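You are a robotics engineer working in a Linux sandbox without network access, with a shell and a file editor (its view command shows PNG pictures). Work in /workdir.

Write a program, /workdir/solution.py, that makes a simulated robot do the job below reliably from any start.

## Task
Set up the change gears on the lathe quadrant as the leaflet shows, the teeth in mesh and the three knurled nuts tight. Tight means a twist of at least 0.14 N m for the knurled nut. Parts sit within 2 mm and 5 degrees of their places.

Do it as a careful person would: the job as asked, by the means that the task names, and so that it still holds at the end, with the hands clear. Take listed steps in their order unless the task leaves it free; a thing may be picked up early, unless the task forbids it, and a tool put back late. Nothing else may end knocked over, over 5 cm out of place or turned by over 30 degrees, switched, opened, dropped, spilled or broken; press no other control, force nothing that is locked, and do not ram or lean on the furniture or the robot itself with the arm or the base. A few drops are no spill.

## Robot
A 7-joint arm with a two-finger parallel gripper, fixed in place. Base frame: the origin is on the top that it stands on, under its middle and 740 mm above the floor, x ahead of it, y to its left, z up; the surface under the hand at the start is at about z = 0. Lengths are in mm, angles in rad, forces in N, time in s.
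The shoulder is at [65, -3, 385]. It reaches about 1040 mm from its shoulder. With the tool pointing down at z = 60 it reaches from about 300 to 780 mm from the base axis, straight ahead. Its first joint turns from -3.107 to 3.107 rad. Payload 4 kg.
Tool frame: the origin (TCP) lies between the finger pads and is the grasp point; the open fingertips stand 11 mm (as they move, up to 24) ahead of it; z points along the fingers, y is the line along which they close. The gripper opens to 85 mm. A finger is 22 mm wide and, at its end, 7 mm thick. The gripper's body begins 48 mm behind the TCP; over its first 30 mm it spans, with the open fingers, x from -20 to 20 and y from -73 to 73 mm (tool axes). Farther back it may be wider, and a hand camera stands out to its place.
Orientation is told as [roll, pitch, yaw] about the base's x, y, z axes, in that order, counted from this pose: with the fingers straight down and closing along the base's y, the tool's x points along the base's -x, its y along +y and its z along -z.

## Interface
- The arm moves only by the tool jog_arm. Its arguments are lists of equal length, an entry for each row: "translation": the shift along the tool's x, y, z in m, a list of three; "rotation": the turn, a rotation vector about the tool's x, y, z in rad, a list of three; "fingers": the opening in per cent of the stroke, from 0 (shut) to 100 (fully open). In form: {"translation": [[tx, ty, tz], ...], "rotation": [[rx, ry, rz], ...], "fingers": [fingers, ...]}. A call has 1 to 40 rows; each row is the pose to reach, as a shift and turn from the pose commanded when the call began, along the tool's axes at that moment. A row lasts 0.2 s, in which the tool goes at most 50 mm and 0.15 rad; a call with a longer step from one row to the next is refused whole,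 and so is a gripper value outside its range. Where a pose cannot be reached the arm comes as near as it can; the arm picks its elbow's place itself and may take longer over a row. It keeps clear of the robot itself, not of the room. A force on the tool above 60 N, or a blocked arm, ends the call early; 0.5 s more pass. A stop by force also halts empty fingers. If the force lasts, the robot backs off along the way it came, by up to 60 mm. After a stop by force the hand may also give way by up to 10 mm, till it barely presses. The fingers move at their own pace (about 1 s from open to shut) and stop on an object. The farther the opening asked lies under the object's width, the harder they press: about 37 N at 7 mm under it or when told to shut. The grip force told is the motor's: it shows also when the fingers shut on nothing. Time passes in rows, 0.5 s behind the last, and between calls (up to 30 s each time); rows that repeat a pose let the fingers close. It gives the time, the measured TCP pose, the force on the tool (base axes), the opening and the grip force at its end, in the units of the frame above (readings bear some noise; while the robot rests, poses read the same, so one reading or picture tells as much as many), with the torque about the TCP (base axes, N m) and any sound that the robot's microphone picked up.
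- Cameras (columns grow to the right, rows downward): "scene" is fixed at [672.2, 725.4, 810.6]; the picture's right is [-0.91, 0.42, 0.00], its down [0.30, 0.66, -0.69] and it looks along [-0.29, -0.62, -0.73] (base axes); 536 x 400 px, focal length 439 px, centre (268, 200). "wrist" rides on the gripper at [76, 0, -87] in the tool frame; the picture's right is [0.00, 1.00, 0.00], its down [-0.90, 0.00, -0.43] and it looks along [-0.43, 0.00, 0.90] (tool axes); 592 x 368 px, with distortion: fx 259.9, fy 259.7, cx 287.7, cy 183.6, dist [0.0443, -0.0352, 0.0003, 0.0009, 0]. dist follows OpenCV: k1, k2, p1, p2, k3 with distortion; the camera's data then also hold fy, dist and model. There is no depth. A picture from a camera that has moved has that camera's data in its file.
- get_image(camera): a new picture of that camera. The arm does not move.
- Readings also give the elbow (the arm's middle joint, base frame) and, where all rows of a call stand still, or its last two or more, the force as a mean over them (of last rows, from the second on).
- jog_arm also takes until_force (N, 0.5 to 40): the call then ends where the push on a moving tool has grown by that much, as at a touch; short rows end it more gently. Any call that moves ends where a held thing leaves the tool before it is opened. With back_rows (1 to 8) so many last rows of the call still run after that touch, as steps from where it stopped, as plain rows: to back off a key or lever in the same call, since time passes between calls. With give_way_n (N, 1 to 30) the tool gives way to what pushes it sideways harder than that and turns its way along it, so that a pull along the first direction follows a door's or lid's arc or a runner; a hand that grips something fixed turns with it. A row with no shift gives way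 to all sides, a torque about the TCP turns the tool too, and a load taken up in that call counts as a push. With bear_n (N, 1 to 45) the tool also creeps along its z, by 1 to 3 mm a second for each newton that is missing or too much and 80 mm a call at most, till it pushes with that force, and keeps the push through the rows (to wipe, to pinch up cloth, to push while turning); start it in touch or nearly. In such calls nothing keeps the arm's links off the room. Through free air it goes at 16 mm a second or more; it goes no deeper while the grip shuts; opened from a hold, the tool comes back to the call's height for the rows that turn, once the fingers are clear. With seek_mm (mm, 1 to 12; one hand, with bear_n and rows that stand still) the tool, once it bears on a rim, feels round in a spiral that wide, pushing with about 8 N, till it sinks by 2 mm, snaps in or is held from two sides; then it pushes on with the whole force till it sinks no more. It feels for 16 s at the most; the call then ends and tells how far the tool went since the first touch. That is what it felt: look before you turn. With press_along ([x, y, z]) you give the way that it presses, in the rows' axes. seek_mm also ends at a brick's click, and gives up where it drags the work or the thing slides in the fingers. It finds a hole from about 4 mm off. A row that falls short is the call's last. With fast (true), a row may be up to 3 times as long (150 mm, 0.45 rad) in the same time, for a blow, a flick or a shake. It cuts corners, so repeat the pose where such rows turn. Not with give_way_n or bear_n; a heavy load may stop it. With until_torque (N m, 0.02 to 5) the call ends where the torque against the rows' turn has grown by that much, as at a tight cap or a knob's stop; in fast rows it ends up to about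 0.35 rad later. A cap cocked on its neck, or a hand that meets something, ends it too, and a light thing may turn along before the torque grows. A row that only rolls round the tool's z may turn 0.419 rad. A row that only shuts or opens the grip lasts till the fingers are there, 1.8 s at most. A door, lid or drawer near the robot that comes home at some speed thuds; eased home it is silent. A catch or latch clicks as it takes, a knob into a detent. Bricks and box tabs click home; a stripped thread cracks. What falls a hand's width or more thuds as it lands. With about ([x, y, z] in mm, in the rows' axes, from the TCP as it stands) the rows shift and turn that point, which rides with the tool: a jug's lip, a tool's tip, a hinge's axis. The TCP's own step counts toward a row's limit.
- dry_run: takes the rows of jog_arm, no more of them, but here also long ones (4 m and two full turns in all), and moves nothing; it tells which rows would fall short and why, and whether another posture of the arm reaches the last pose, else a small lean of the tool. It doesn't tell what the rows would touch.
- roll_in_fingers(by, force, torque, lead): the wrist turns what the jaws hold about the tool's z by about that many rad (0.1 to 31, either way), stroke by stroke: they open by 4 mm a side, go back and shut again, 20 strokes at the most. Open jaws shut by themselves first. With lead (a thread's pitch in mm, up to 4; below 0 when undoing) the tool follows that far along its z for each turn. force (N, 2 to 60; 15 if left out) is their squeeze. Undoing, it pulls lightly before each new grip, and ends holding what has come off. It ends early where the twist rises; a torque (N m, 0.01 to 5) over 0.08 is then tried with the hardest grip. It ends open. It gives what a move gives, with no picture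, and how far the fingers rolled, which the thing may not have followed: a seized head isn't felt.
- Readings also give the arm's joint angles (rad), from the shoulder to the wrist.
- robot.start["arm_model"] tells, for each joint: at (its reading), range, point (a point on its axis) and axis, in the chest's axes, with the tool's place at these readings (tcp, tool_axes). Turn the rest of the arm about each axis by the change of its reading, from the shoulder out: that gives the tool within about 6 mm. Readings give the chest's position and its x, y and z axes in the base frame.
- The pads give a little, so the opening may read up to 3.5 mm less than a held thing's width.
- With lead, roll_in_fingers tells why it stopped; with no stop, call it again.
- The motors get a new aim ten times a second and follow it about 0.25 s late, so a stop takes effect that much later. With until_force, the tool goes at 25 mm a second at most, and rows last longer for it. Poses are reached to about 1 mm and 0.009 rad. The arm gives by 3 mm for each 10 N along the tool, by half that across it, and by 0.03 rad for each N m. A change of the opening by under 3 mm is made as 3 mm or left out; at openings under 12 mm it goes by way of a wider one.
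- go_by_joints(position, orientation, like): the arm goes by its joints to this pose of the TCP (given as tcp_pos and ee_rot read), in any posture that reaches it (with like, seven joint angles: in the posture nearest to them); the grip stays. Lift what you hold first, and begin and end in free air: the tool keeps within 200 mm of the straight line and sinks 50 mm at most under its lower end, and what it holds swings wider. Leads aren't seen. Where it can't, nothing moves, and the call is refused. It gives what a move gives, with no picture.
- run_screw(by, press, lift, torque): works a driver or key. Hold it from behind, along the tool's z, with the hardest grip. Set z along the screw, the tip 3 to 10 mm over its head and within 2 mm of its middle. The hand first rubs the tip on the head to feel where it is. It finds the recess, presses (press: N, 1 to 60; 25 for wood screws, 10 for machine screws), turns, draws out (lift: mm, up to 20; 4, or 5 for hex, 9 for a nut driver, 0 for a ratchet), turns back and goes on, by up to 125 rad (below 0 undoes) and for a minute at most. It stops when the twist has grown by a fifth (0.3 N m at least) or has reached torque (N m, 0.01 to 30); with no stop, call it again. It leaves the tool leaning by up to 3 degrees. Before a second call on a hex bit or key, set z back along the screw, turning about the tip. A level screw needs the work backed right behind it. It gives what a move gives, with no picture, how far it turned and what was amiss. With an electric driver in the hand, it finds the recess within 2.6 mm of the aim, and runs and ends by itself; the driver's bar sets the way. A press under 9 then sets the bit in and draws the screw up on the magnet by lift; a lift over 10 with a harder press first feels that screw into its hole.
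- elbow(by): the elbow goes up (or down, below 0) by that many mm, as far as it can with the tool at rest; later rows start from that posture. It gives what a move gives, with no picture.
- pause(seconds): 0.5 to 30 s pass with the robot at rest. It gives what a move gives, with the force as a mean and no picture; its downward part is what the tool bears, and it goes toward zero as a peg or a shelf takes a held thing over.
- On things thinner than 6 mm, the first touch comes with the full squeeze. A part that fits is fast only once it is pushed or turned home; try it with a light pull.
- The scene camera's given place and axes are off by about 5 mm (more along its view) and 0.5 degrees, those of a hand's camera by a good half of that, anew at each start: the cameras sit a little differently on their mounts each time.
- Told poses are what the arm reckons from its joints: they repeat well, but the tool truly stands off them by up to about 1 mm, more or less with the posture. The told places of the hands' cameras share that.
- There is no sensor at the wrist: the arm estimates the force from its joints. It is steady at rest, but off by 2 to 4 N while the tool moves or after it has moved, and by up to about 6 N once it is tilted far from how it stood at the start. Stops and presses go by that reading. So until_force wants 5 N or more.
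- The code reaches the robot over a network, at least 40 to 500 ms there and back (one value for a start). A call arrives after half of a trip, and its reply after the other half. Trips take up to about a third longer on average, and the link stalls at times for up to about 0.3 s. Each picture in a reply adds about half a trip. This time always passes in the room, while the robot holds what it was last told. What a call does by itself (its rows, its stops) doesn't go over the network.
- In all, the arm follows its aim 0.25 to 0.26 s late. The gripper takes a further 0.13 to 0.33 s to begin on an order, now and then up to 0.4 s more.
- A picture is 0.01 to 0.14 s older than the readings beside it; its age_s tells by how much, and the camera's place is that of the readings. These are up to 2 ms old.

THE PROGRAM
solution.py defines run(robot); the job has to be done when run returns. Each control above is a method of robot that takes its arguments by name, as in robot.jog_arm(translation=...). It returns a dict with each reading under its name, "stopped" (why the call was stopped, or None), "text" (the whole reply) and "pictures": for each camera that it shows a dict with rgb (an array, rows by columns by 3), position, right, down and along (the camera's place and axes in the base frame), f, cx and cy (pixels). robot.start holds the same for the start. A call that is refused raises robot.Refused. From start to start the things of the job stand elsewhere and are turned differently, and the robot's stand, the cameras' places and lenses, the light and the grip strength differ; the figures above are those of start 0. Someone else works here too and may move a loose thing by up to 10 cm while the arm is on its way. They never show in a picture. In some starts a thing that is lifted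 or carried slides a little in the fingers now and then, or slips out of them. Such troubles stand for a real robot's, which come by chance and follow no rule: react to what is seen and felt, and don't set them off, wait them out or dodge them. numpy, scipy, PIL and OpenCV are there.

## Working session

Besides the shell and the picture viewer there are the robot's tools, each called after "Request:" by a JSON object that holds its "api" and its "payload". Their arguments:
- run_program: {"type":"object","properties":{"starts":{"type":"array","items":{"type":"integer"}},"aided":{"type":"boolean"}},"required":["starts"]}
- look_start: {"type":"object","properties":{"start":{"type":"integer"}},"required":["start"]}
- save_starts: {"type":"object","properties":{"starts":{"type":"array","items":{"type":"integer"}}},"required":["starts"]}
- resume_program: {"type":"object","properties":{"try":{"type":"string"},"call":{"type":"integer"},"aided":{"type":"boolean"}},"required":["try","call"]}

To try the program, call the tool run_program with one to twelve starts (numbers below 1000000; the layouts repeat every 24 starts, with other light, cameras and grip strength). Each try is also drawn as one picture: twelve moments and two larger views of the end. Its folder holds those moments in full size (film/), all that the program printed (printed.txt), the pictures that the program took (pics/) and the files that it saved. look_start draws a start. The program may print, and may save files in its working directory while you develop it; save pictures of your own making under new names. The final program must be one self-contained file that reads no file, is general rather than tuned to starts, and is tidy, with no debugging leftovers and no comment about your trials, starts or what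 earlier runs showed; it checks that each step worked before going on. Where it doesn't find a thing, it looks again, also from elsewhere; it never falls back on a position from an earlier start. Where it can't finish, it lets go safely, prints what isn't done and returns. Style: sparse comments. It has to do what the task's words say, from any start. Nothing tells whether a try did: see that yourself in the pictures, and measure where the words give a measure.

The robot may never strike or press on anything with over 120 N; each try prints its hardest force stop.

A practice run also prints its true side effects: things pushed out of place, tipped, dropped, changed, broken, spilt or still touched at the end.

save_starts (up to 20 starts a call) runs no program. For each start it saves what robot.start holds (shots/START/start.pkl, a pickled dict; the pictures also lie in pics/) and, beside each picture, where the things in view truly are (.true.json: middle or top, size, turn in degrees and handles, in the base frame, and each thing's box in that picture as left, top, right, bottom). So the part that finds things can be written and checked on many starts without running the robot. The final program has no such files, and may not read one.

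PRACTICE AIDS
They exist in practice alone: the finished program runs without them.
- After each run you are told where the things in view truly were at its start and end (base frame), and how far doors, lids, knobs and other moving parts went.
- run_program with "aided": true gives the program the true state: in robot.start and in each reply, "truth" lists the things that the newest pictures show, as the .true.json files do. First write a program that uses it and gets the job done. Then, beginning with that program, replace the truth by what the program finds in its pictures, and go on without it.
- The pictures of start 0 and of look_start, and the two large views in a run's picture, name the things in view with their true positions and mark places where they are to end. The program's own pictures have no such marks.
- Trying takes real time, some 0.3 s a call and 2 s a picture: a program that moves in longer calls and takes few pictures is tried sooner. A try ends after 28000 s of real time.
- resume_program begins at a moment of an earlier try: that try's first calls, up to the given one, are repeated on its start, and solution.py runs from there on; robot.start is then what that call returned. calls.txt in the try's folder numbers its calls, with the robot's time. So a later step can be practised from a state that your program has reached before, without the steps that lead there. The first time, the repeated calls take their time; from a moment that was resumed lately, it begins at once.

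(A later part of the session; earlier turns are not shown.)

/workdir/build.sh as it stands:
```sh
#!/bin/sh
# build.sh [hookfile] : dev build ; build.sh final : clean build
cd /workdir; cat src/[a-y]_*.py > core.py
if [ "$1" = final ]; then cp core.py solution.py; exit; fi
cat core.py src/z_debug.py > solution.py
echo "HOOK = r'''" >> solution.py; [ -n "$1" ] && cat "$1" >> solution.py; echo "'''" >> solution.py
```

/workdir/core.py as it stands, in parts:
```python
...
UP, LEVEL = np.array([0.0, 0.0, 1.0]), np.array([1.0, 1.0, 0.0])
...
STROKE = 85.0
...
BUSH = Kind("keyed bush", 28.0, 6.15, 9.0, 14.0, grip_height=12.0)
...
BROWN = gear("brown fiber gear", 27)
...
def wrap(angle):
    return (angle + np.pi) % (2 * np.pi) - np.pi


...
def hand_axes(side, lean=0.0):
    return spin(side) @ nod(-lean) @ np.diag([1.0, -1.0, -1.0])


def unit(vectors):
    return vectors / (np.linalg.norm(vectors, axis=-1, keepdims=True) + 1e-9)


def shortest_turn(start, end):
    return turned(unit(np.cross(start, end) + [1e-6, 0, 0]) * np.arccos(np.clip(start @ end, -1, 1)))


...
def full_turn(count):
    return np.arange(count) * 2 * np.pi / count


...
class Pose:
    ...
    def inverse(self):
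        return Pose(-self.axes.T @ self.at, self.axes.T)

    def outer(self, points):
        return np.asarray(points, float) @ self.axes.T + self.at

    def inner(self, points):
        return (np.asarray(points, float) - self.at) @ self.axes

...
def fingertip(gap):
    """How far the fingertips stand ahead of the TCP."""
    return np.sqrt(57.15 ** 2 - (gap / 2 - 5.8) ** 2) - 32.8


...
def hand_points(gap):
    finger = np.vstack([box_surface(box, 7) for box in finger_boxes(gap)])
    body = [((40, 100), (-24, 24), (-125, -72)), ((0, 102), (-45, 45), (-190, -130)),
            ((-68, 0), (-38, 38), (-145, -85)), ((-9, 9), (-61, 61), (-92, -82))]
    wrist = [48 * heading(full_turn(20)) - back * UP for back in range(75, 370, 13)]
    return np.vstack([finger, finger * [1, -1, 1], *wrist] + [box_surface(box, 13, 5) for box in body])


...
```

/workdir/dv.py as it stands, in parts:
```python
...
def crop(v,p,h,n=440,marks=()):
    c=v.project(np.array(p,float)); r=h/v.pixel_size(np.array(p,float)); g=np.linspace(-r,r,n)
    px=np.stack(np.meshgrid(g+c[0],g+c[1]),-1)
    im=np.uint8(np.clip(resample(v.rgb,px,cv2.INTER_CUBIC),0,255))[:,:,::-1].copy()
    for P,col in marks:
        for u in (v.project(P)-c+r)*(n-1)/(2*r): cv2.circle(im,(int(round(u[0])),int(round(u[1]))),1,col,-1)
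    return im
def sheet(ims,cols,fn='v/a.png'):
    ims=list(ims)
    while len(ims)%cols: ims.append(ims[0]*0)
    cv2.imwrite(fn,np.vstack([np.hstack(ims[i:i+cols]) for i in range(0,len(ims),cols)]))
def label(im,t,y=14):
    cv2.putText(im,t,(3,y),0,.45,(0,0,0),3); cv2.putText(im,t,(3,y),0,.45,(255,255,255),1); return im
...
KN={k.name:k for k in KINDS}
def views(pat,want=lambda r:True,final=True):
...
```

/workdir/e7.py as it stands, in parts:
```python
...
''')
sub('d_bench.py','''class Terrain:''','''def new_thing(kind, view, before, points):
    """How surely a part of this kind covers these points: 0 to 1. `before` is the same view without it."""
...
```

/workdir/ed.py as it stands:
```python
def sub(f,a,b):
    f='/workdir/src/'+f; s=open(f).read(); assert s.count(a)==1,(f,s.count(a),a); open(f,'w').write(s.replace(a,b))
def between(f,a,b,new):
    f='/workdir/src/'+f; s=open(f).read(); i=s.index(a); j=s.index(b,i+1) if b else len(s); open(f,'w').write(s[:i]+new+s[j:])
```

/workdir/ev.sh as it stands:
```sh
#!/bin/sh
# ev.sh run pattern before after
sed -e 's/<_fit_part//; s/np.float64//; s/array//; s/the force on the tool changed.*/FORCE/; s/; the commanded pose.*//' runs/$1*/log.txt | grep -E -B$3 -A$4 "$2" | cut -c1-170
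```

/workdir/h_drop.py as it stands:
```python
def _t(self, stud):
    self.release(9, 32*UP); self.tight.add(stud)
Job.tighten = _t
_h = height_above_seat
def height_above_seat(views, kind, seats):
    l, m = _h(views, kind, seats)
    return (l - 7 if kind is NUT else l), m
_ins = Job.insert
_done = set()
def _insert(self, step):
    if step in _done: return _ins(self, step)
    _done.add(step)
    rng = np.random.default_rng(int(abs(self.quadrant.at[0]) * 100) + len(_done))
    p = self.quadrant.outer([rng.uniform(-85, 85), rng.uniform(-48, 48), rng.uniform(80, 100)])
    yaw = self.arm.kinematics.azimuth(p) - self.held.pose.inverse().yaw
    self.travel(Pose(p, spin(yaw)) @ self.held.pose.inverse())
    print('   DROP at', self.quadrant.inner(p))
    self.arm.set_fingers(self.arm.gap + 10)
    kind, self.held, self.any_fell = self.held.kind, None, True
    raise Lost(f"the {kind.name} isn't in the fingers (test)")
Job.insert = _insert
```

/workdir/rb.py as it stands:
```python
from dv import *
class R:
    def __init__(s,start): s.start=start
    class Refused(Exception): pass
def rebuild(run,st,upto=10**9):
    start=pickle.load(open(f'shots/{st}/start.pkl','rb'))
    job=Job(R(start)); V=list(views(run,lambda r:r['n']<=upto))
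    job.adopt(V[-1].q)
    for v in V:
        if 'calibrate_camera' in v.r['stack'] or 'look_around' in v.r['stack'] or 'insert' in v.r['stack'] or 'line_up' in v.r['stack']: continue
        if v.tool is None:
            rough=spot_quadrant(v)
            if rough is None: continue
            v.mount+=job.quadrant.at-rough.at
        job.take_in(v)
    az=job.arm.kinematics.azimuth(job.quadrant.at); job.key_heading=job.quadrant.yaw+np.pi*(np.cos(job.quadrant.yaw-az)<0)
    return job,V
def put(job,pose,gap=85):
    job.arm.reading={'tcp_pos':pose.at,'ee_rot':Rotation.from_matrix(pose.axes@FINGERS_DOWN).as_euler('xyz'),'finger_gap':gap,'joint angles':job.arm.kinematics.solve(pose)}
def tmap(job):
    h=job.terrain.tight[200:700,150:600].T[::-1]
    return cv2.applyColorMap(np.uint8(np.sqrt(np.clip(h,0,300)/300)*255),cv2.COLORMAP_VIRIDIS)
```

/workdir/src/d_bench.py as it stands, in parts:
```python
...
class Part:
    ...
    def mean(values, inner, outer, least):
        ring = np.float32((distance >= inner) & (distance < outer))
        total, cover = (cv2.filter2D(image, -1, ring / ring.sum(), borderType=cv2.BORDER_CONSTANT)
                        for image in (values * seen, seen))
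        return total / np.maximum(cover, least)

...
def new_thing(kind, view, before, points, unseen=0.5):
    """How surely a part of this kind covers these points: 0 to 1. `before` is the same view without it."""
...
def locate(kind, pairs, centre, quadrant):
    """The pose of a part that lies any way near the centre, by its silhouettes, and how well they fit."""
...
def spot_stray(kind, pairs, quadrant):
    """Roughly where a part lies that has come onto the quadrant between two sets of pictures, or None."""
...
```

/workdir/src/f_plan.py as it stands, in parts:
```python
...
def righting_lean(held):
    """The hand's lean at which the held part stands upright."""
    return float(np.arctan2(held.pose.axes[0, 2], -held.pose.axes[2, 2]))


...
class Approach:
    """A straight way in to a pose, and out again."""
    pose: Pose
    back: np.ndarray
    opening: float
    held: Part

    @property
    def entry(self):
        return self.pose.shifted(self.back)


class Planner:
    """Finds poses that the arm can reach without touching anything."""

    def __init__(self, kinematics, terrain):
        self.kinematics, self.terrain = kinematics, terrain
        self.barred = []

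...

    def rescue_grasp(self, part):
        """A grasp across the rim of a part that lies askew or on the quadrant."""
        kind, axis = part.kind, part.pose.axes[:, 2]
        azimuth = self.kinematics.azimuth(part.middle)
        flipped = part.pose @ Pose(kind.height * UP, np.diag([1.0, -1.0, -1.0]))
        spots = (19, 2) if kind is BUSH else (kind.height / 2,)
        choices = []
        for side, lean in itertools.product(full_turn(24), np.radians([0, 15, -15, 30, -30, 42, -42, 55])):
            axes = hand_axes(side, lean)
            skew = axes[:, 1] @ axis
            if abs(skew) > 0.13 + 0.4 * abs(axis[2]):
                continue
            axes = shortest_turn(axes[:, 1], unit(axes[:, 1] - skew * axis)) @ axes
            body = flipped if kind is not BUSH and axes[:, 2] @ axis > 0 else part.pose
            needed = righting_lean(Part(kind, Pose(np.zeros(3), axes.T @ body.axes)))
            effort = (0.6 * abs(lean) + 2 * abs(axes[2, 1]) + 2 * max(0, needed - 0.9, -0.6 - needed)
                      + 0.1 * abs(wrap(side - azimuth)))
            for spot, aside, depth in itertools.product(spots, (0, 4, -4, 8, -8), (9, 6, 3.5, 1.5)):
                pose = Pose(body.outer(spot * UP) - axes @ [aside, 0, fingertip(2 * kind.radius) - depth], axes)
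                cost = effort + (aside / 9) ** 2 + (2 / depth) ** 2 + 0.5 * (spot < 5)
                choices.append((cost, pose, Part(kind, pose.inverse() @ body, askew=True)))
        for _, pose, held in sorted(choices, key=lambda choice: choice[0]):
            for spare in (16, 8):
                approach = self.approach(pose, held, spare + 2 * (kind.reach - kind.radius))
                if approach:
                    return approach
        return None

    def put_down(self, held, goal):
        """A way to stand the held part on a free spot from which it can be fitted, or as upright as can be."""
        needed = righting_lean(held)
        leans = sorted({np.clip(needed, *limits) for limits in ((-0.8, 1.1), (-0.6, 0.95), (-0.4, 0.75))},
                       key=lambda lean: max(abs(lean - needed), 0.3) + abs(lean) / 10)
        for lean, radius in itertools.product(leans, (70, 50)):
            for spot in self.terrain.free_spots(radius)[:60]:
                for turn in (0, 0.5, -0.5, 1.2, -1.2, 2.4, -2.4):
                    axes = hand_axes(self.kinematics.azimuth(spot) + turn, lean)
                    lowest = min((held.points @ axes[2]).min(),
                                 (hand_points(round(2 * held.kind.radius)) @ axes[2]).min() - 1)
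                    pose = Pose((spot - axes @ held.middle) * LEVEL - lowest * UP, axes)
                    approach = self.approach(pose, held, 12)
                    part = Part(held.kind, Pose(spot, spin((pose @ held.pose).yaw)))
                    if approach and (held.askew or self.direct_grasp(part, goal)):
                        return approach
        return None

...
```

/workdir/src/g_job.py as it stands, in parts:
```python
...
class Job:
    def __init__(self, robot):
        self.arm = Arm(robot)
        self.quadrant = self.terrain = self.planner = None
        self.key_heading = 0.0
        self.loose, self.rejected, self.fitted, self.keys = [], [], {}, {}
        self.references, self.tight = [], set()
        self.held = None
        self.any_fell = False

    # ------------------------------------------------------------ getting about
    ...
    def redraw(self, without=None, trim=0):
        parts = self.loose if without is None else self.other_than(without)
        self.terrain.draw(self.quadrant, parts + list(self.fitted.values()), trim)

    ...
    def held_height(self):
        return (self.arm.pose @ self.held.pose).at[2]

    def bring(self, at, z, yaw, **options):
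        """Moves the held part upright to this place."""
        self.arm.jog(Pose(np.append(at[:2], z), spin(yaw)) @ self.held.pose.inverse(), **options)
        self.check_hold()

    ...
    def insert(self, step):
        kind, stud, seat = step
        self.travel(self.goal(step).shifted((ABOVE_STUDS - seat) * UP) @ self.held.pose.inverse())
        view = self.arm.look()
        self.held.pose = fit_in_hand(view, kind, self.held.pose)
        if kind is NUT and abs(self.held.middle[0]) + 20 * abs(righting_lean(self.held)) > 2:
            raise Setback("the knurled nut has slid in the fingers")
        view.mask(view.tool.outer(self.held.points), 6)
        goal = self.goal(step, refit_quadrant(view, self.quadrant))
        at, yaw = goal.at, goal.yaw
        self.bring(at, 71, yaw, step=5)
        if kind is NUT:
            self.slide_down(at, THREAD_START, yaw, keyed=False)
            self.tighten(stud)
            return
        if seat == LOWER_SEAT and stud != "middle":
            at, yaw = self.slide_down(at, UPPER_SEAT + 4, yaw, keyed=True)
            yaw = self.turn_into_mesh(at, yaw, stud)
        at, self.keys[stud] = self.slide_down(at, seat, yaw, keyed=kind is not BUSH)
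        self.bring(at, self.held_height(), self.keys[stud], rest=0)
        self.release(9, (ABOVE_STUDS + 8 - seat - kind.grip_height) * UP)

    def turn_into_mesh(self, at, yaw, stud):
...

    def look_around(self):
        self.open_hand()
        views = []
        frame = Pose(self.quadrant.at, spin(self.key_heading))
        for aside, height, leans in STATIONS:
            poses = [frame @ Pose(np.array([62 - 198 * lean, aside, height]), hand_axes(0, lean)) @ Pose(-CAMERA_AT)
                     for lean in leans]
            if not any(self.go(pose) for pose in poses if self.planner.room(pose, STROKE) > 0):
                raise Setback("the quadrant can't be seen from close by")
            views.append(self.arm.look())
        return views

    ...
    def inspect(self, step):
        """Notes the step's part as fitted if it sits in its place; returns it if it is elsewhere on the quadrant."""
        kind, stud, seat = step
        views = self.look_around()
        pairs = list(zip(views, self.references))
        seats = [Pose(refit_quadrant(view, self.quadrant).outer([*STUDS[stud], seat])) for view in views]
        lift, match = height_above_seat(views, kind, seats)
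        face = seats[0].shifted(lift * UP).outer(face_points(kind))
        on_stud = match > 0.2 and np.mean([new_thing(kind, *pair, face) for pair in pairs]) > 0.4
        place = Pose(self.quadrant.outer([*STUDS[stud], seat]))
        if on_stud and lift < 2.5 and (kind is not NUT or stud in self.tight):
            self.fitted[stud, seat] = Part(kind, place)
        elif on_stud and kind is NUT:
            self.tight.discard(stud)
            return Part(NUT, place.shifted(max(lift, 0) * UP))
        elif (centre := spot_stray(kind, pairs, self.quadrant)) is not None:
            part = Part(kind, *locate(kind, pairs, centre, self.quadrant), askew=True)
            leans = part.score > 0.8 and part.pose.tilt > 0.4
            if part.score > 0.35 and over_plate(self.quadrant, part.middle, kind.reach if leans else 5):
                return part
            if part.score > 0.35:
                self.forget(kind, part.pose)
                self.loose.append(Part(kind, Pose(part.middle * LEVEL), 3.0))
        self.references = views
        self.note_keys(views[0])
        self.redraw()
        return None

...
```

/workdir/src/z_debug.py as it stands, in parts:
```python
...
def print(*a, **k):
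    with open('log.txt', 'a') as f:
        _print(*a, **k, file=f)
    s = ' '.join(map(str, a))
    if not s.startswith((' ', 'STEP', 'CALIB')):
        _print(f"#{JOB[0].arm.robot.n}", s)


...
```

```bash
cd /workdir && f() { grep -v REFUSED runs/$1/log.txt | grep -v -E "^  #" | cut -c1-150; }; f 024_start3 | grep -A14 "STEP ('red spacing collar', 'right"; echo ...; f 024_start3 | grep -m1 -B8 "brown fiber gear can't"; echo == 6; f 024_start6 | grep -m1 -B6 "can't be"; echo == 2; f 024_start2 | grep -m1 -B5 "can't be"; f 024_start2 | grep -m1 -B12 -A8 "doesn't go"
```

```text
STEP ('red spacing collar', 'right', 30.0) 658
   measure red spacing collar [422.66 623.71   0.  ] 3.4 0.64 0.71 (array([0.66, 0.71]), np.float64(0.4))
   measure red spacing collar [422.82 623.03   0.  ] -178.7 0.53 0.47 (array([0.82, 0.03]), np.float64(178.3))
   DROP at [48.36 -7.21 95.79]
the red spacing collar isn't in the fingers (test); trying again
   height_above_seat [1.   0.32] 0.0s
   on middle black iron gear dz 0.0 yaw err -0.1 key-part 0.0
   on left bright steel gear dz 0.0 yaw err 0.0 key-part 0.5
   on right red spacing collar dz 14.0 yaw err -27.0 key-part 0.0
STEP ('yellow brass gear', 'middle', 42.0) 694
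   measure yellow brass gear [ 59.27 321.61   0.  ] -128.7 0.6 1.21 (array([0.27, 0.61]), np.float64(0.3))
   measure yellow brass gear [ 58.69 321.24   0.  ] -128.6 0.58 1.13 (array([-0.31,  0.24]), np.float64(0.4))
the yellow brass gear isn't in the fingers; trying again
   height_above_seat [1.   0.14] 0.0s
   spot_stray [-62.5 -90.    6. ] 0.1s
...
   on right red spacing collar dz 13.0 yaw err -46.1 key-part 3.5
   on middle yellow brass gear dz 0.0 yaw err 0.2 key-part -1.5
   height_above_seat [-2.    0.08] 0.0s
   spot_stray [50. -5. 38.] 0.1s
   locate brown fiber gear q[46.38 -3.51 36.21] tilt 82 fit 0.53 true d[-51.67 113.21  30.21] tilt 0 0.2s
   on left bright steel gear dz 0.0 yaw err 1.6 key-part -0.9
   on right red spacing collar dz 13.0 yaw err -46.1 key-part 3.5
   on middle yellow brass gear dz 0.0 yaw err 0.2 key-part -1.5
the brown fiber gear can't be reached; trying again
== 6
the keyed bush isn't in the fingers (test); trying again
   height_above_seat [1.  0.3] 0.0s
   spot_stray [ 27.5 -40.   14. ] 0.1s
   locate keyed bush q[ 29.26 -40.6   16.81] tilt 96 fit 0.75 true d[ 0.41  0.31 -3.19] tilt 102 0.6s
   on left keyed bush dz 0.0 yaw err 2.6 key-part 0.0
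   on middle keyed bush dz 0.0 yaw err -1.9 key-part 0.0
the keyed bush can't be reached; trying again
== 2
   height_above_seat [8.   0.19] 0.0s
   spot_stray [-27.5  40.   22. ] 0.1s
   locate knurled nut q[-28.54  40.36  18.96] tilt 86 fit 0.47 true d[-0.07  1.25 -0.04] tilt 90 0.3s
   on middle yellow brass gear dz 0.0 yaw err -0.2 key-part 0.5
   on right brown fiber gear dz 0.0 yaw err -0.2 key-part -0.4
the knurled nut can't be reached; trying again
the bright steel gear isn't in the fingers (test); trying again
   height_above_seat [22.    0.12] 0.1s
   spot_stray [-17.5 -60.    6. ] 0.1s
   locate bright steel gear q[-15.41 -55.87  12.99] tilt 17 fit 0.80 true d[1.17 1.03 0.99] tilt 15 0.3s
   on left keyed bush dz 0.0 yaw err 1.6 key-part 0.0
   on right keyed bush dz 0.0 yaw err 1.8 key-part 0.0
   on middle black iron gear dz 0.0 yaw err -0.1 key-part -0.8
   measure bright steel gear [419.96 181.33   0.  ] 35.4 0.51 1.08 (array([ 0.96, -1.67]), np.float64(0.4))
   measure bright steel gear [419.66 182.08   0.  ] 35.6 0.67 1.28 (array([ 0.66, -0.92]), np.float64(0.6))
   measure bright steel gear [495.13 120.45   0.  ] 142.9 0.67 1.4 (array([1.13, 0.45]), np.float64(-0.1))
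   measure bright steel gear [494.56 120.53   0.  ] 143.0 0.7 1.31 (array([0.56, 0.53]), np.float64(0.0))
   fit_in_hand [0.13 0.06 0.01] [-0.    0.   -0.15] 0.2s
the bright steel gear doesn't go onto its stud; trying again
   measure bright steel gear [495.17 120.17   0.  ] 22.7 0.66 1.28 (array([1.17, 0.17]), np.float64(-0.3))
   measure bright steel gear [495.71 120.22   0.  ] 22.8 0.71 1.26 (array([1.71, 0.22]), np.float64(-0.2))
   fit_in_hand [-0.02  0.03  0.01] [ 0.    0.03 -0.07] 0.1s
   height_above_seat [-1.    0.65] 0.1s
   on right keyed bush dz 0.0 yaw err 1.5 key-part 0.0
   on middle black iron gear dz 0.0 yaw err -12.6 key-part 5.6
   on left bright steel gear dz 0.0 yaw err -0.2 key-part 0.9
STEP ('red spacing collar', 'right', 30.0) 675
```

```bash
cd /workdir && ./ev.sh 024_start2 "steel gear doesn't" 26 0 | grep -v REFUSED | cut -c1-140; python3 - <<'E'
import glob,re,collections,numpy as np
d=collections.defaultdict(list)
for f in sorted(glob.glob('/workdir/runs/0[12]*/log.txt')):
    if int(f.split('/')[-2][:3])<14: continue
    L=[l for l in open(f).read().split('\n') if not l.startswith('  #') and 'REFUSED' not in l]
    step=None
    for i,l in enumerate(L):
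        if l.startswith('STEP'): step=eval(l[5:l.rindex(')')+1])
        m=re.match(r'   height_above_seat \[\s*(\S+)\s+(\S+?)\s*\]',l)
        if m:
            real=None
            for k in L[i+1:i+5]:
                if not k.startswith('   on'): break
                n=re.match(rf'   on {step[1]} {step[0]} dz (\S+)',k)
                if n: real=abs(float(n[1]))<2 or (step[0]=='knurled nut' and abs(float(n[1])-7)<1)
            d[step[0],real].append((float(m[2]),float(m[1])))
for k in sorted(d,key=str): v=sorted(d[k]); print(k,len(v),v[:5] if k[1] else v[-5:])
E
```

```text
   measure bright steel gear [494.56 120.53   0.  ] 143.0 0.7 1.31 (([0.56, 0.53]), (0.0))
  #309 774s jog_ take<pick [495.1 120.5  64.3] f[ 1.5  0.9 -0.1] g68.1
  #310 776s jog_ take<pick [494.6 120.2  22.3] f[0.  0.1 0. ] g68.1
  #311 778s jog_ set_fingers<take<pick [494.6 120.2  22.3] f[ 0.2 -0.1 -0.3] g51.5
  #312 780s jog_ pick [494.9 120.7  64.6] f[ 0.4  2.5 -3.9] g51.5
  #313 789s go_b go<travel<insert [384.7 239.4 152.4] f[-1.   2.1 -0.7] g51.5
  #314 790s go_b go<travel<insert [384.6 239.2 101.7] f[-0.6  0.  -2.6] g51.5
   fit_in_hand [0.13 0.06 0.01] [-0.    0.   -0.15] 0.2s
  #316 792s jog_ bring<insert<_insert [384.4 239.4  92.8] f[-1.   2.8 -0.8] g51.5
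  #317 794s jog_ bring<slide_down<insert<_insert [384.2 239.2  66.1] f[-1.8  1.  -0.6] g51.5
  #318 795s jog_ bring<turn_into_mesh<insert<_insert [384.2 239.5  67.1] f[ 1.   2.7 -2. ] g51.5
  #319 796s jog_ bring<turn_into_mesh<insert<_insert [384.3 239.7  67.3] f[-0.2  0.8 -1.8] g51.5
  #320 798s jog_ bring<slide_down<insert<_insert [384.7 239.6  58.7] f[0.  0.2 0.8] g51.5 stopped in row 6: FORCE
  #321 799s jog_ bring<slide_down<insert<_insert [384.5 239.2  60.3] f[-0.7  2.3 -1.5] g51.5
  #322 800s jog_ bring<slide_down<insert<_insert [384.8 239.6  58.6] f[2.5 1.5 1.1] g51.5 stopped in row 5: FORCE
  #323 802s jog_ bring<slide_down<insert<_insert [384.3 239.2  60.6] f[-1.6  1.3 -0.5] g51.5
  #324 803s jog_ bring<slide_down<insert<_insert [384.8 239.6  58.7] f[-0.8  1.6 -0.7] g51.5 stopped in row 4: FORCE
  #325 804s jog_ bring<slide_down<insert<_insert [384.3 239.3  60.2] f[-0.4  0.6 -0.6] g51.5
  #326 806s jog_ bring<slide_down<insert<_insert [384.3 239.5  58.5] f[-1.2  0.1 -0.5] g51.5 stopped in row 5: FORCE
  #327 807s jog_ bring<slide_down<insert<_insert [384.  239.7  60.3] f[-0.1 -1.4 -2.8] g51.5
  #328 808s jog_ bring<slide_down<insert<_insert [384.3 239.5  58.3] f[-0.7  0.9  0. ] g51.5 stopped in row 5: FORCE
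  #329 810s jog_ bring<slide_down<insert<_insert [384.6 238.8  60.1] f[-0.1  2.8 -1.4] g51.5
  #330 812s jog_ bring<slide_down<insert<_insert [384.5 239.1  58.1] f[ 0.6  2.7 -0.4] g51.5 stopped in row 4: FORCE
  #331 813s jog_ bring<slide_down<insert<_insert [384.5 239.5  60.6] f[-0.4  0.2 -2.7] g51.5
  #332 814s jog_ bring<slide_down<insert<_insert [384.2 239.3  57.9] f[-2.5  1.6  0.4] g51.5 stopped in row 4: FORCE
  #333 817s jog_ bring<slide_down<insert<_insert [384.3 239.1 102.3] f[-1.6  2.1 -0.4] g51.5
the bright steel gear doesn't go onto its stud; trying again
('black iron gear', None) 6 [(0.09, 31.0), (0.09, 31.0), (0.09, 34.0), (0.09, 34.0), (0.51, -2.0)]
('black iron gear', True) 19 [(0.43, -2.0), (0.43, -1.0), (0.47, -2.0), (0.49, -1.0), (0.5, -2.0)]
('bright steel gear', None) 8 [(0.12, 19.0), (0.12, 19.0), (0.12, 21.0), (0.12, 22.0), (0.64, 7.0)]
('bright steel gear', True) 20 [(0.55, -1.0), (0.59, -1.0), (0.59, -1.0), (0.61, -1.0), (0.61, -1.0)]
('brown fiber gear', None) 18 [(0.08, 13.0), (0.08, 21.0), (0.08, 21.0), (0.08, 22.0), (0.12, 17.0)]
('brown fiber gear', True) 19 [(0.54, -2.0), (0.54, -1.0), (0.54, -1.0), (0.55, -2.0), (0.55, -2.0)]
('keyed bush', None) 56 [(0.33, -1.0), (0.33, 0.0), (0.33, 0.0), (0.33, 1.0), (0.36, -2.0)]
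('keyed bush', True) 68 [(0.58, 0.0), (0.58, 0.0), (0.58, 0.0), (0.59, 0.0), (0.59, 0.0)]
('knurled nut', None) 47 [(0.2, -3.0), (0.2, 8.0), (0.63, 7.0), (0.65, 7.0), (0.69, 5.0)]
('knurled nut', True) 50 [(0.58, -1.0), (0.59, -1.0), (0.6, -2.0), (0.6, -1.0), (0.6, -1.0)]
('red spacing collar', False) 1 [(0.32, 1.0)]
('red spacing collar', None) 10 [(0.28, -2.0), (0.28, -1.0), (0.29, 0.0), (0.51, -1.0), (0.52, 0.0)]
('red spacing collar', True) 36 [(0.46, -1.0), (0.47, -1.0), (0.48, 0.0), (0.49, -1.0), (0.49, 0.0)]
('yellow brass gear', None) 9 [(0.14, 1.0), (0.14, 1.0), (0.14, 3.0), (0.48, -2.0), (0.5, -2.0)]
('yellow brass gear', True) 18 [(0.48, -2.0), (0.48, -2.0), (0.48, -2.0), (0.49, -2.0), (0.49, -2.0)]
```

```bash
cd /workdir && cat > t24.py <<'E'
from dv import *
ims=[]
for v in views('024_start2',lambda r:r['n'] in (315,) or 280<r['n']<290 or 340<r['n']<372):
    if v.r['who'] in ('insert','inspect'):
        print(v.r['n'],v.r['who'],[(t['name'][:6],t['centre'],t['yaw'],t.get('tilt')) for t in v.truth if np.hypot(t['centre'][0]-410,t['centre'][1]-240)<50], v.tool.at, np.degrees(v.tool.yaw).round())
        ims.append(label(crop(v,v.q.outer([-30,0,45]),65,400),str(v.r['n'])))
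sheet(ims[:6],3)
E
python3 t24.py
```

```text
284 inspect [('keyed ', [435.0, 250.0, 40.0], 1.0, 0), ('keyed ', [384.0, 239.0, 40.0], -3.0, 0), ('black ', [435.0, 250.0, 36.0], 3.0, 0)] [421.2 240.  111.4] 0.0
286 inspect [('keyed ', [435.0, 250.0, 40.0], 1.0, 0), ('keyed ', [384.0, 239.0, 40.0], -3.0, 0), ('black ', [435.0, 250.0, 36.0], 3.0, 0)] [378.1 298.2 118.9] 0.0
288 inspect [('keyed ', [435.0, 250.0, 40.0], 1.0, 0), ('keyed ', [384.0, 239.0, 40.0], -3.0, 0), ('black ', [435.0, 250.0, 36.0], 3.0, 0)] [378.6 181.6 118.7] 0.0
315 insert [('keyed ', [435.0, 250.0, 40.0], 1.0, 0), ('keyed ', [384.0, 239.0, 40.0], -3.0, 0), ('bright', [383.0, 239.0, 86.0], -1.0, 0), ('black ', [435.0, 250.0, 36.0], 3.0, 0)] [384.6 239.2 101.7] -9.0
352 insert [('keyed ', [435.0, 250.0, 40.0], 8.0, 0), ('keyed ', [384.0, 239.0, 40.0], -9.0, 0), ('bright', [383.0, 239.0, 86.0], -2.0, 0), ('black ', [435.0, 250.0, 36.0], 12.0, 0)] [384.9 239.1 101.7] -9.0
363 inspect [('keyed ', [435.0, 250.0, 40.0], 8.0, 0), ('keyed ', [383.0, 239.0, 40.0], -1.0, 0), ('bright', [383.0, 239.0, 36.0], 0.0, 0), ('black ', [435.0, 250.0, 36.0], 13.0, 0)] [422.1 240.2 111.3] 0.0
365 inspect [('keyed ', [435.0, 250.0, 40.0], 8.0, 0), ('keyed ', [383.0, 239.0, 40.0], -1.0, 0), ('bright', [383.0, 239.0, 36.0], 0.0, 0), ('black ', [435.0, 250.0, 36.0], 13.0, 0)] [378.4 297.3 118.9] 0.0
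367 inspect [('keyed ', [435.0, 250.0, 40.0], 8.0, 0), ('keyed ', [383.0, 239.0, 40.0], -1.0, 0), ('bright', [383.0, 239.0, 36.0], 0.0, 0), ('black ', [435.0, 250.0, 36.0], 13.0, 0)] [378.4 182.3 119. ] 0.0
```

View /workdir/v/a.png

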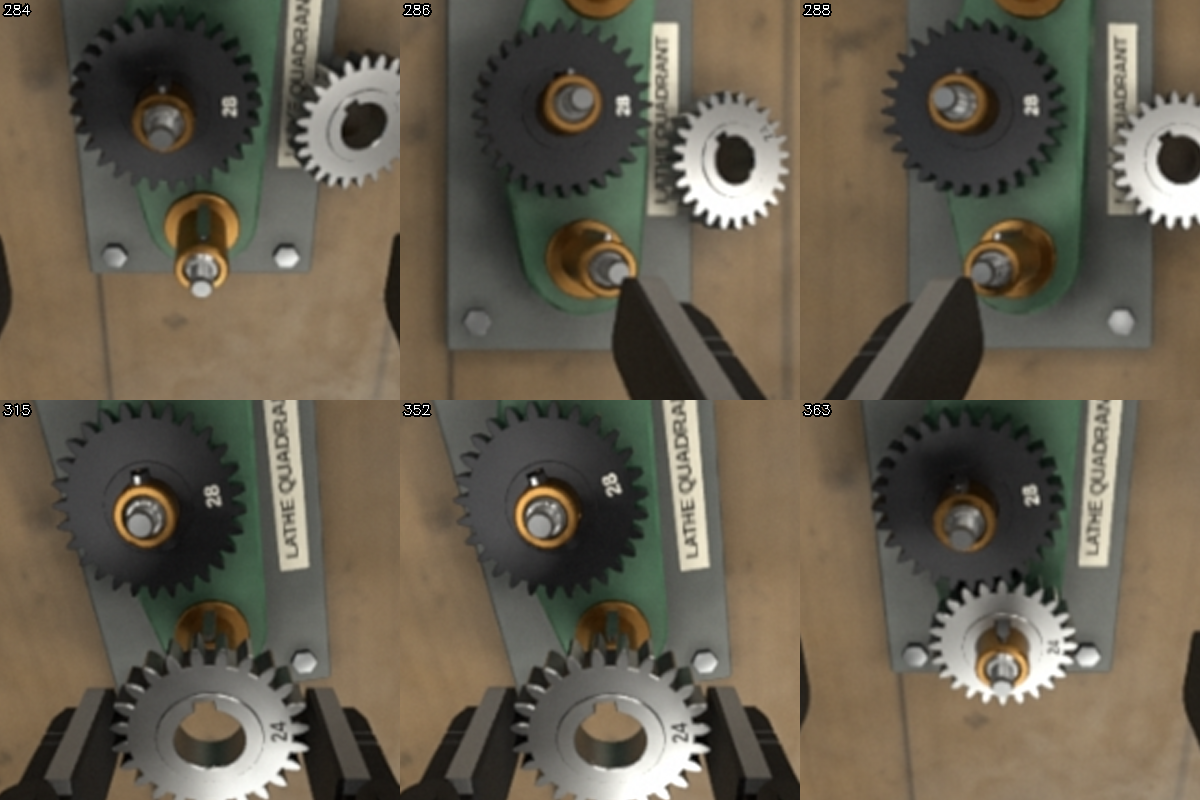

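```bash
cd /workdir; ./ev.sh 024_start2 "steel gear doesn't" 0 6 | grep -v REFUSED | cut -c1-140; grep -n "kind.radius\|kind.reach" src/f_plan.py src/g_job.py | cut -c1-170
```

```text
the bright steel gear doesn't go onto its stud; trying again
  #334 820s go_b go<put_down<recover [495.  119.8 114. ] f[-0.6  1.8 -2.6] g51.5
  #335 821s go_b go<put_down<recover [496.1 120.2  64.3] f[-0.4  0.3  0.6] g51.5
  #336 824s jog_ put_down<recover [495.3 120.2  27.9] f[0.7 0.9 0.8] g51.5 stopped in row 12: FORCE
  #337 825s jog_ set_fingers<release<put_down<recover [495.3 120.2  27.9] f[1.1 1.  0.5] g66.0
  #338 827s jog_ release<put_down<recover [495.4 120.2  70. ] f[-0.6 -0.5  0.2] g66.0
  #339 828s jog_ set_fingers<open_hand<look_at<examine [495.5 120.2  70. ] f[-0.8 -0.4  0.2] g84.8
src/f_plan.py:7:    axes, tip = hand_axes(side, lean), fingertip(2 * part.kind.radius)
src/f_plan.py:67:        width = 2 * held.kind.radius
src/f_plan.py:134:                pose = Pose(body.outer(spot * UP) - axes @ [aside, 0, fingertip(2 * kind.radius) - depth], axes)
src/f_plan.py:139:                approach = self.approach(pose, held, spare + 2 * (kind.reach - kind.radius))
src/f_plan.py:154:                                 (hand_points(round(2 * held.kind.radius)) @ axes[2]).min() - 1)
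src/g_job.py:42:        if self.held is not None and (self.arm.gap < 2 * self.held.kind.radius - 5
src/g_job.py:159:                      if other.score > 0.7 and not other.pose.near(part.pose, other.kind.reach + 3)]
src/g_job.py:236:            if 2 * kind.radius - 5 < arm.gap < 2 * kind.reach + 6:
src/g_job.py:252:                overlap = other.kind.reach + 2 - np.hypot(*under[:, :2].T).min()
src/g_job.py:430:            if part.score > 0.35 and over_plate(self.quadrant, part.middle, kind.reach if leans else 5):
```

```bash
cd /workdir && python3 - <<'E'
from ed import *
sub('d_bench.py','''    @property
    def points(self):''','''    @property
    def by_ends(self):
        """Whether a held part, whose pose is told in the tool frame, is gripped by its end faces."""
        return abs(self.pose.axes[1, 2]) > 0.7

    @property
    def width(self):
        return self.kind.height if self.by_ends else 2 * self.kind.radius

    @property
    def points(self):''')
sub('f_plan.py','''        width = 2 * held.kind.radius
        gaps = round(width), round(min(width + spare, STROKE))
''','''        gaps = round(held.width), round(min(held.width + spare, STROKE))
''')
sub('f_plan.py','hand_points(round(2 * held.kind.radius))','hand_points(round(held.width))')
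sub('f_plan.py','''    return float(np.arctan2(held.pose.axes[0, 2], -held.pose.axes[2, 2]))''','''    return 0.0 if held.by_ends else float(np.arctan2(held.pose.axes[0, 2], -held.pose.axes[2, 2]))''')
between('f_plan.py','    def rescue_grasp(self, part):','    def put_down(self, held, goal):','''    def rescue_grasp(self, part):
        """A grasp across the rim, or else by the ends, of a part that lies askew or on the quadrant."""
        kind, axis = part.kind, part.pose.axes[:, 2]
        azimuth = self.kinematics.azimuth(part.middle)
        flipped = part.pose @ Pose(kind.height * UP, np.diag([1.0, -1.0, -1.0]))
        choices = []
        for side, lean in itertools.product(full_turn(24), np.radians([0, 15, -15, 30, -30, 42, -42, 55])):
            axes = hand_axes(side, lean)
            skew = axes[:, 1] @ axis
            by_ends = abs(skew) > 0.93
            if not by_ends and abs(skew) > 0.13 + 0.4 * abs(axis[2]):
                continue
            axes = shortest_turn(axes[:, 1], unit(skew * axis if by_ends else axes[:, 1] - skew * axis)) @ axes
            body = flipped if kind is not BUSH and axes[:, 2] @ axis > 0 else part.pose
            held = Part(kind, Pose(np.zeros(3), axes.T @ body.axes))
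            needed = righting_lean(held)
            effort = (0.6 * abs(lean) + 2 * abs(axes[2, 1]) + 2 * max(0, needed - 0.9, -0.6 - needed)
                      + 0.1 * abs(wrap(side - azimuth)) + 4 * by_ends)
            spots = (19, 2) if kind is BUSH and not by_ends else (kind.height / 2,)
            for spot, aside, depth in itertools.product(spots, (0, 4, -4, 8, -8), (9, 6, 3.5, 1.5)):
                pose = Pose(body.outer(spot * UP) - axes @ [aside, 0, fingertip(held.width) - depth], axes)
                cost = effort + (aside / 9) ** 2 + (2 / depth) ** 2 + 0.5 * (spot < 5)
                choices.append((cost, pose, Part(kind, pose.inverse() @ body, askew=True)))
        for _, pose, held in sorted(choices, key=lambda choice: choice[0]):
            for spare in (16, 8):
                approach = self.approach(pose, held, spare + 2 * (kind.reach - kind.radius) * (not held.by_ends))
                if approach:
                    return approach
        return None

''')
sub('g_job.py','self.arm.gap < 2 * self.held.kind.radius - 5','self.arm.gap < self.held.width - 5')
sub('g_job.py','''            if 2 * kind.radius - 5 < arm.gap < 2 * kind.reach + 6:''','''            if -5 < arm.gap - approach.held.width < 2 * (kind.reach - kind.radius) + 6:''')
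sub('g_job.py','''        self.held = None
        self.any_fell = False
''','''        self.held = self.pushed_home = None
        self.any_fell = False
''')
sub('g_job.py','''        self.bring(at, self.held_height(), self.keys[stud], rest=0)
''','''        self.bring(at, self.held_height(), self.keys[stud], rest=0)
        self.pushed_home = step
''')
sub('g_job.py','''        on_stud = match > 0.2 and np.mean([new_thing(kind, *pair, face) for pair in pairs]) > 0.4
''','''        least = 0.2 if self.pushed_home == step else 0.3 if kind.teeth else 0.39
        on_stud = match > least and np.mean([new_thing(kind, *pair, face) for pair in pairs]) > 0.4
''')
E
sh build.sh h_drop.py; cat > t25.py <<'E'
from rb import *
import time
for run,st,n in (('024_start6',6,194),('024_start2',2,675),('024_start3',3,372)):
    job,V=rebuild(run,st,n)
    I=[v for v in V if 'look_around' in v.r['stack']]
    last=I[-1].r; kind=KN[last['step'][0]]
    job.fitted={k:Part(KN[m],Pose(a,x)) for k,(m,a,x) in last['fitted'].items()}
    pairs=list(zip(I[-3:],I[-6:-3])); print([v.r['n'] for v in I[-6:]])
    c=spot_stray(kind,pairs,job.quadrant); part=Part(kind,*locate(kind,pairs,c,job.quadrant),askew=True)
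    print(kind.name,job.quadrant.inner(part.middle),part.pose.axes[:,2]@job.quadrant.axes,part.score)
    job.redraw(part); t=time.time(); a=job.planner.rescue_grasp(part)
    print(a and (job.quadrant.inner(a.pose.at),(job.quadrant.axes.T@a.pose.axes).T,a.held.by_ends,a.opening,a.back),time.time()-t)
    if a: b=job.planner.put_down(a.held,None); print(b and b.pose.at)
E
python3 t25.py
```

```text
[135, 137, 139, 190, 192, 194]
keyed bush [ 29.26 -40.6   16.81] [ 0.99 -0.08 -0.11] 0.749656121045392
(array([ 31.12, -40.92,  34.47]), array([[ 0.08,  1.  ,  0.01],
       [ 0.99, -0.08, -0.11],
       [-0.1 ,  0.02, -0.99]]), np.True_, 44, array([ 0.,  0., 42.])) 0.37085866928100586
[ 275.21 -199.83   31.73]
[649, 651, 653, 671, 673, 675]
knurled nut [-28.54  40.36  18.96] [-1.   -0.01  0.06] 0.465149359886202
None 0.9288461208343506
[346, 348, 350, 368, 370, 372]
red spacing collar [50.72 -5.93 57.91] [ 0.36 -0.13  0.92] 0.835464620630861
(array([50.61, -6.33, 72.53]), array([[ 0.96, -0.27, -0.  ],
       [-0.27, -0.96, -0.03],
       [ 0.01,  0.03, -1.  ]]), np.False_, 46, array([ 0.,  0., 42.])) 0.07256484031677246
[258.23 351.09  27.01]
```

```bash
cd /workdir && python3 - <<'E'
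from ed import *
sub('f_plan.py','''            for spot, aside, depth in itertools.product(spots, (0, 4, -4, 8, -8), (9, 6, 3.5, 1.5)):
''','''            asides = (0, 4, -4, 8, -8) + (12, -12, 15, -15) * int(by_ends)
            for spot, aside, depth in itertools.product(spots, asides, (9, 6, 3.5, 1.5)):
''')
E
sh build.sh h_drop.py; python3 t25.py | sed -n 7,14p
```

```text
[649, 651, 653, 671, 673, 675]
knurled nut [-28.54  40.36  18.96] [-1.   -0.01  0.06] 0.465149359886202
(array([-27.45,  52.21,  37.33]), array([[-0.01,  1.  ,  0.01],
       [ 1.  ,  0.01, -0.06],
       [-0.06,  0.01, -1.  ]]), np.True_, 32, array([ 0.,  0., 58.])) 0.7706453800201416
[508.26 120.11  30.31]
[346, 348, 350, 368, 370, 372]
red spacing collar [50.72 -5.93 57.91] [ 0.36 -0.13  0.92] 0.835464620630861
```

Request:
{"api": "run_program", "payload": {"starts": [6,2,3], "aided": true}}

```text
start 6: the program ran to its end; ended at 1637 s after 641 calls; force stops 0; side effects: none; picture: runs/025_start6/film.png
truly, at the start (base frame, mm): keyed bush middle [814.0, -288.0, 14.0], turned 68.0 degrees; keyed bush middle [444.0, -394.0, 14.0], turned 31.0 degrees; keyed bush middle [631.0, -307.0, 14.0], turned 161.0 degrees; bright steel gear middle [614.0, -161.0, 6.0], turned -100.0 degrees; black iron gear middle [382.0, -195.0, 6.0], turned 83.0 degrees; yellow brass gear middle [415.0, 82.0, 6.0], turned -124.0 degrees; brown fiber gear middle [293.0, -64.0, 6.0], turned 109.0 degrees; red spacing collar middle [555.0, -266.0, 6.0], turned 179.0 degrees; red spacing collar middle [518.0, 15.0, 6.0], turned 92.0 degrees; knurled nut middle [395.0, -32.0, 8.0], turned -104.0 degrees; knurled nut middle [596.0, -80.0, 8.0], turned -111.0 degrees; knurled nut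 middle [416.0, -278.0, 8.0], turned 64.0 degrees
truly, at the end (base frame, mm): 
#44 the keyed bush isn't in the fingers (test); trying again
#89 the keyed bush isn't in the fingers (test); trying again
#205 the keyed bush isn't in the fingers (test); trying again
#294 the black iron gear isn't in the fingers (test); trying again
#350 the bright steel gear isn't in the fingers (test); trying again
#402 the red spacing collar isn't in the fingers (test); trying again
#467 the yellow brass gear isn't in the fingers (test); trying again
#514 the brown fiber gear isn't in the fingers (test); trying again
#531 the brown fiber gear isn't where it was; trying again
#537 the brown fiber gear isn't where it was; trying again
#543 the brown fiber gear isn't where it was; trying again
#549 the brown fiber gear isn't where it was; trying again
#555 the brown fiber gear isn't where it was; trying again
#561 the brown fiber gear isn't where it was; trying again
#567 the brown fiber gear isn't where it was; trying again
#573 the brown fiber gear isn't where it was; trying again
#579 the brown fiber gear isn't where it was; trying again
#585 the brown fiber gear isn't where it was; trying again
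#591 the brown fiber gear isn't where it was; trying again
#597 the brown fiber gear isn't where it was; trying again
#603 the brown fiber gear isn't where it was; trying again
#609 the brown fiber gear isn't where it was; trying again
#615 the brown fiber gear isn't where it was; trying again
#621 the brown fiber gear isn't where it was; trying again
#627 the brown fiber gear isn't where it was; trying again
#633 the brown fiber gear isn't where it was; trying again
#639 the brown fiber gear isn't where it was; trying again
#639 Stopped: the brown fiber gear wouldn't go on. Not fitted: brown fiber gear (right stud), red spacing collar (left stud), knurled nut (left stud), knurled nut (middle stud), knurled nut (right stud).

start 2: the program ran to its end; ended at 1138 s after 456 calls; force stops 0; side effects: cg gear27 on the floor; picture: runs/025_start2/film.png
truly, at the start (base frame, mm): keyed bush middle [649.0, 410.0, 14.0], turned 40.0 degrees; keyed bush middle [361.0, 130.0, 14.0], turned -46.0 degrees; keyed bush middle [435.0, 324.0, 14.0], turned 155.0 degrees; bright steel gear middle [231.0, 317.0, 6.0], turned -159.0 degrees; black iron gear middle [567.0, 112.0, 6.0], turned -47.0 degrees; yellow brass gear middle [219.0, 230.0, 6.0], turned 20.0 degrees; brown fiber gear middle [420.0, 36.0, 6.0], turned 159.0 degrees; red spacing collar middle [562.0, 265.0, 6.0], turned -110.0 degrees; red spacing collar middle [561.0, 402.0, 6.0], turned -45.0 degrees; knurled nut middle [619.0, 299.0, 8.0], turned -79.0 degrees; knurled nut middle [475.0, 410.0, 8.0], turned -13.0 degrees; knurled nut middle [688.0, 231.0, 8.0], turned -37.0 degrees
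truly, at the end (base frame, mm): keyed bush middle [482.0, 235.0, 40.0], turned -6.0 degrees; keyed bush middle [384.0, 239.0, 40.0], turned -5.0 degrees; keyed bush middle [435.0, 250.0, 40.0], turned 4.0 degrees; bright steel gear middle [383.0, 239.0, 36.0], turned -4.0 degrees; black iron gear middle [435.0, 250.0, 36.0], turned 6.0 degrees; yellow brass gear middle [435.0, 250.0, 48.0], turned 3.0 degrees; red spacing collar middle [482.0, 235.0, 36.0], turned -11.0 degrees; red spacing collar middle [561.0, 402.0, 6.0], turned -45.0 degrees; knurled nut middle [619.0, 299.0, 8.0], turned -79.0 degrees; knurled nut middle [476.0, 411.0, 8.0], turned -13.0 degrees; knurled nut middle [688.0, 231.0, 8.0], turned -37.0 degrees; change gear leaflet middle [427.0, 571.0, 133.0], turned 0.0 degrees
#29 the keyed bush isn't in the fingers (test); trying again
#74 the keyed bush isn't in the fingers (test); trying again
#139 the keyed bush isn't in the fingers (test); trying again
#198 the black iron gear isn't in the fingers (test); trying again
#261 the bright steel gear isn't in the fingers (test); trying again
#310 the red spacing collar isn't in the fingers (test); trying again
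#359 the yellow brass gear isn't in the fingers (test); trying again
#418 the brown fiber gear isn't in the fingers (test); trying again
#455 Stopped: no brown fiber gear was found. Not fitted: brown fiber gear (right stud), red spacing collar (left stud), knurled nut (left stud), knurled nut (middle stud), knurled nut (right stud).

start 3: the program ran to its end; ended at 1864 s after 771 calls; force stops 0; side effects: none; picture: runs/025_start3/film.png
truly, at the start (base frame, mm): keyed bush middle [114.0, 575.0, 14.0], turned -48.0 degrees; keyed bush middle [466.0, 514.0, 14.0], turned -94.0 degrees; keyed bush middle [390.0, 483.0, 14.0], turned 61.0 degrees; bright steel gear middle [-1.0, 495.0, 6.0], turned 165.0 degrees; black iron gear middle [285.0, 389.0, 6.0], turned -19.0 degrees; yellow brass gear middle [59.0, 321.0, 6.0], turned -129.0 degrees; brown fiber gear middle [123.0, 420.0, 6.0], turned -95.0 degrees; red spacing collar middle [456.0, 808.0, 6.0], turned 35.0 degrees; red spacing collar middle [411.0, 617.0, 6.0], turned 2.0 degrees; knurled nut middle [326.0, 623.0, 8.0], turned -177.0 degrees; knurled nut middle [200.0, 620.0, 8.0], turned -104.0 degrees; knurled nut middle [520.0, 725.0, 8.0], turned -34.0 degrees; pump dowel middle [-69.0, 250.0, 29.0], turned -45.0 degrees
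truly, at the end (base frame, mm): 
#29 the keyed bush isn't in the fingers (test); trying again
#97 the keyed bush isn't in the fingers (test); trying again
#155 the keyed bush isn't in the fingers (test); trying again
#222 the black iron gear isn't in the fingers (test); trying again
#269 the bright steel gear isn't in the fingers (test); trying again
#333 the red spacing collar isn't in the fingers (test); trying again
#401 the yellow brass gear isn't in the fingers (test); trying again
#448 the brown fiber gear isn't in the fingers (test); trying again
#524 the red spacing collar isn't in the fingers (test); trying again
#570 the knurled nut isn't in the fingers (test); trying again
#613 the knurled nut isn't in the fingers (test); trying again
#689 the knurled nut isn't in the fingers (test); trying again
#714 the knurled nut isn't in the fingers; trying again
```

```bash
cd /workdir && f() { grep -v REFUSED runs/$1/log.txt | grep -v -E "^  #" | cut -c1-150; }; f 025_start6 | grep -m2 -B12 "where it was"; f 025_start3 | tail -22; cat > t26.py <<'E'
from dv import *
ims=[]
for v in views('025_start6',lambda r:518<r['n']<538):
    t=[t for t in v.truth if t['name']==BROWN.name]
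    if t: ims.append(label(crop(v,t[0]['centre'],60,300),f"{v.r['n']} {v.r['who']} {t[0].get('tilt')}"))
sheet(ims[:8],4)
E
python3 t26.py
```

```text
   measure yellow brass gear [468.95  26.51   0.  ] -6.7 0.55 0.99
   fit_in_hand [-0.31  0.14 -0.01] [ 0.   -0.05  0.07] 0.1s
   height_above_seat [-1.    0.49] 0.0s
STEP ('brown fiber gear', 'right', 42.0) 1080
   measure brown fiber gear [345.65 -75.22   0.  ] 109.0 0.43 0.95
   measure brown fiber gear [345.17 -74.82   0.  ] 109.1 0.61 1.06
   DROP at [-51.35  42.58  86.21]
the brown fiber gear isn't in the fingers (test); trying again
   height_above_seat [-3.    0.08] 0.0s
   spot_stray False 0.1s
   measure brown fiber gear [583.92 -45.8    0.  ] 23.2 0.45 0.9
   measure brown fiber gear [579.06 -42.28   0.  ] 11.4 0.2 0.53
the brown fiber gear isn't where it was; trying again
   measure brown fiber gear [583.46 -46.04   0.  ] 22.9 0.46 0.88
   measure brown fiber gear [579.6  -42.49   0.  ] 16.8 0.2 0.56
the brown fiber gear isn't where it was; trying again
   height_above_seat [6.   0.64] 0.0s
STEP ('knurled nut', 'right', 55.0) 1233
   measure knurled nut [543.5  516.11   0.  ] 0.0 0.22 1.0
   locate knurled nut q[ 206.43 -207.35   12.45] tilt 83 fit 0.88 0.2s
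   measure knurled nut [328.01 425.93   0.  ] 0.1 0.68 1.0
   measure knurled nut [328.41 424.94   0.  ] 0.1 0.66 1.0
   DROP at [17.89 28.81 86.11]
the knurled nut isn't in the fingers (test); trying again
   height_above_seat [1.  0.1] 0.0s
   spot_stray [47.5 72.5 10. ] 0.1s
   locate knurled nut q[47.78 71.76 12.56] tilt 82 fit 0.90 0.2s
   measure knurled nut [223.92 598.54   0.  ] -0.0 0.18 1.0
   locate knurled nut q[47.96 70.44 12.2 ] tilt 85 fit 0.86 0.2s
the knurled nut isn't in the fingers; trying again
   height_above_seat [1.  0.1] 0.0s
   spot_stray False 0.1s
   measure knurled nut [231.09 591.47   0.  ] -0.0 0.14 1.0
   locate knurled nut q[47.14 67.36 12.36] tilt 84 fit 0.87 0.3s
   measure knurled nut [326.62 423.95   0.  ] 0.1 0.66 1.0
   measure knurled nut [327.08 423.74   0.  ] 0.1 0.66 1.0
   fit_in_hand [ 0.02  0.1  -0.02] [-0.   -0.04  0.01] 0.1s
   height_above_seat [6.   0.63] 0.0sTraceback (most recent call last):
  File "/workdir/t26.py", line 6, in <module>
    sheet(ims[:8],4)
    ~~~~~^^^^^^^^^^^
  File "/workdir/dv.py", line 20, in sheet
    cv2.imwrite(fn,np.vstack([np.hstack(ims[i:i+cols]) for i in range(0,len(ims),cols)]))
                   ~~~~~~~~~^^^^^^^^^^^^^^^^^^^^^^^^^^^^^^^^^^^^^^^^^^^^^^^^^^^^^^^^^^^^
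    return _nx.concatenate(arrs, 0, dtype=dtype, casting=casting)
           ~~~~~~~~~~~~~~~^^^^^^^^^^^^^^^^^^^^^^^^^^^^^^^^^^^^^^^
ValueError: need at least one array to concatenate
```

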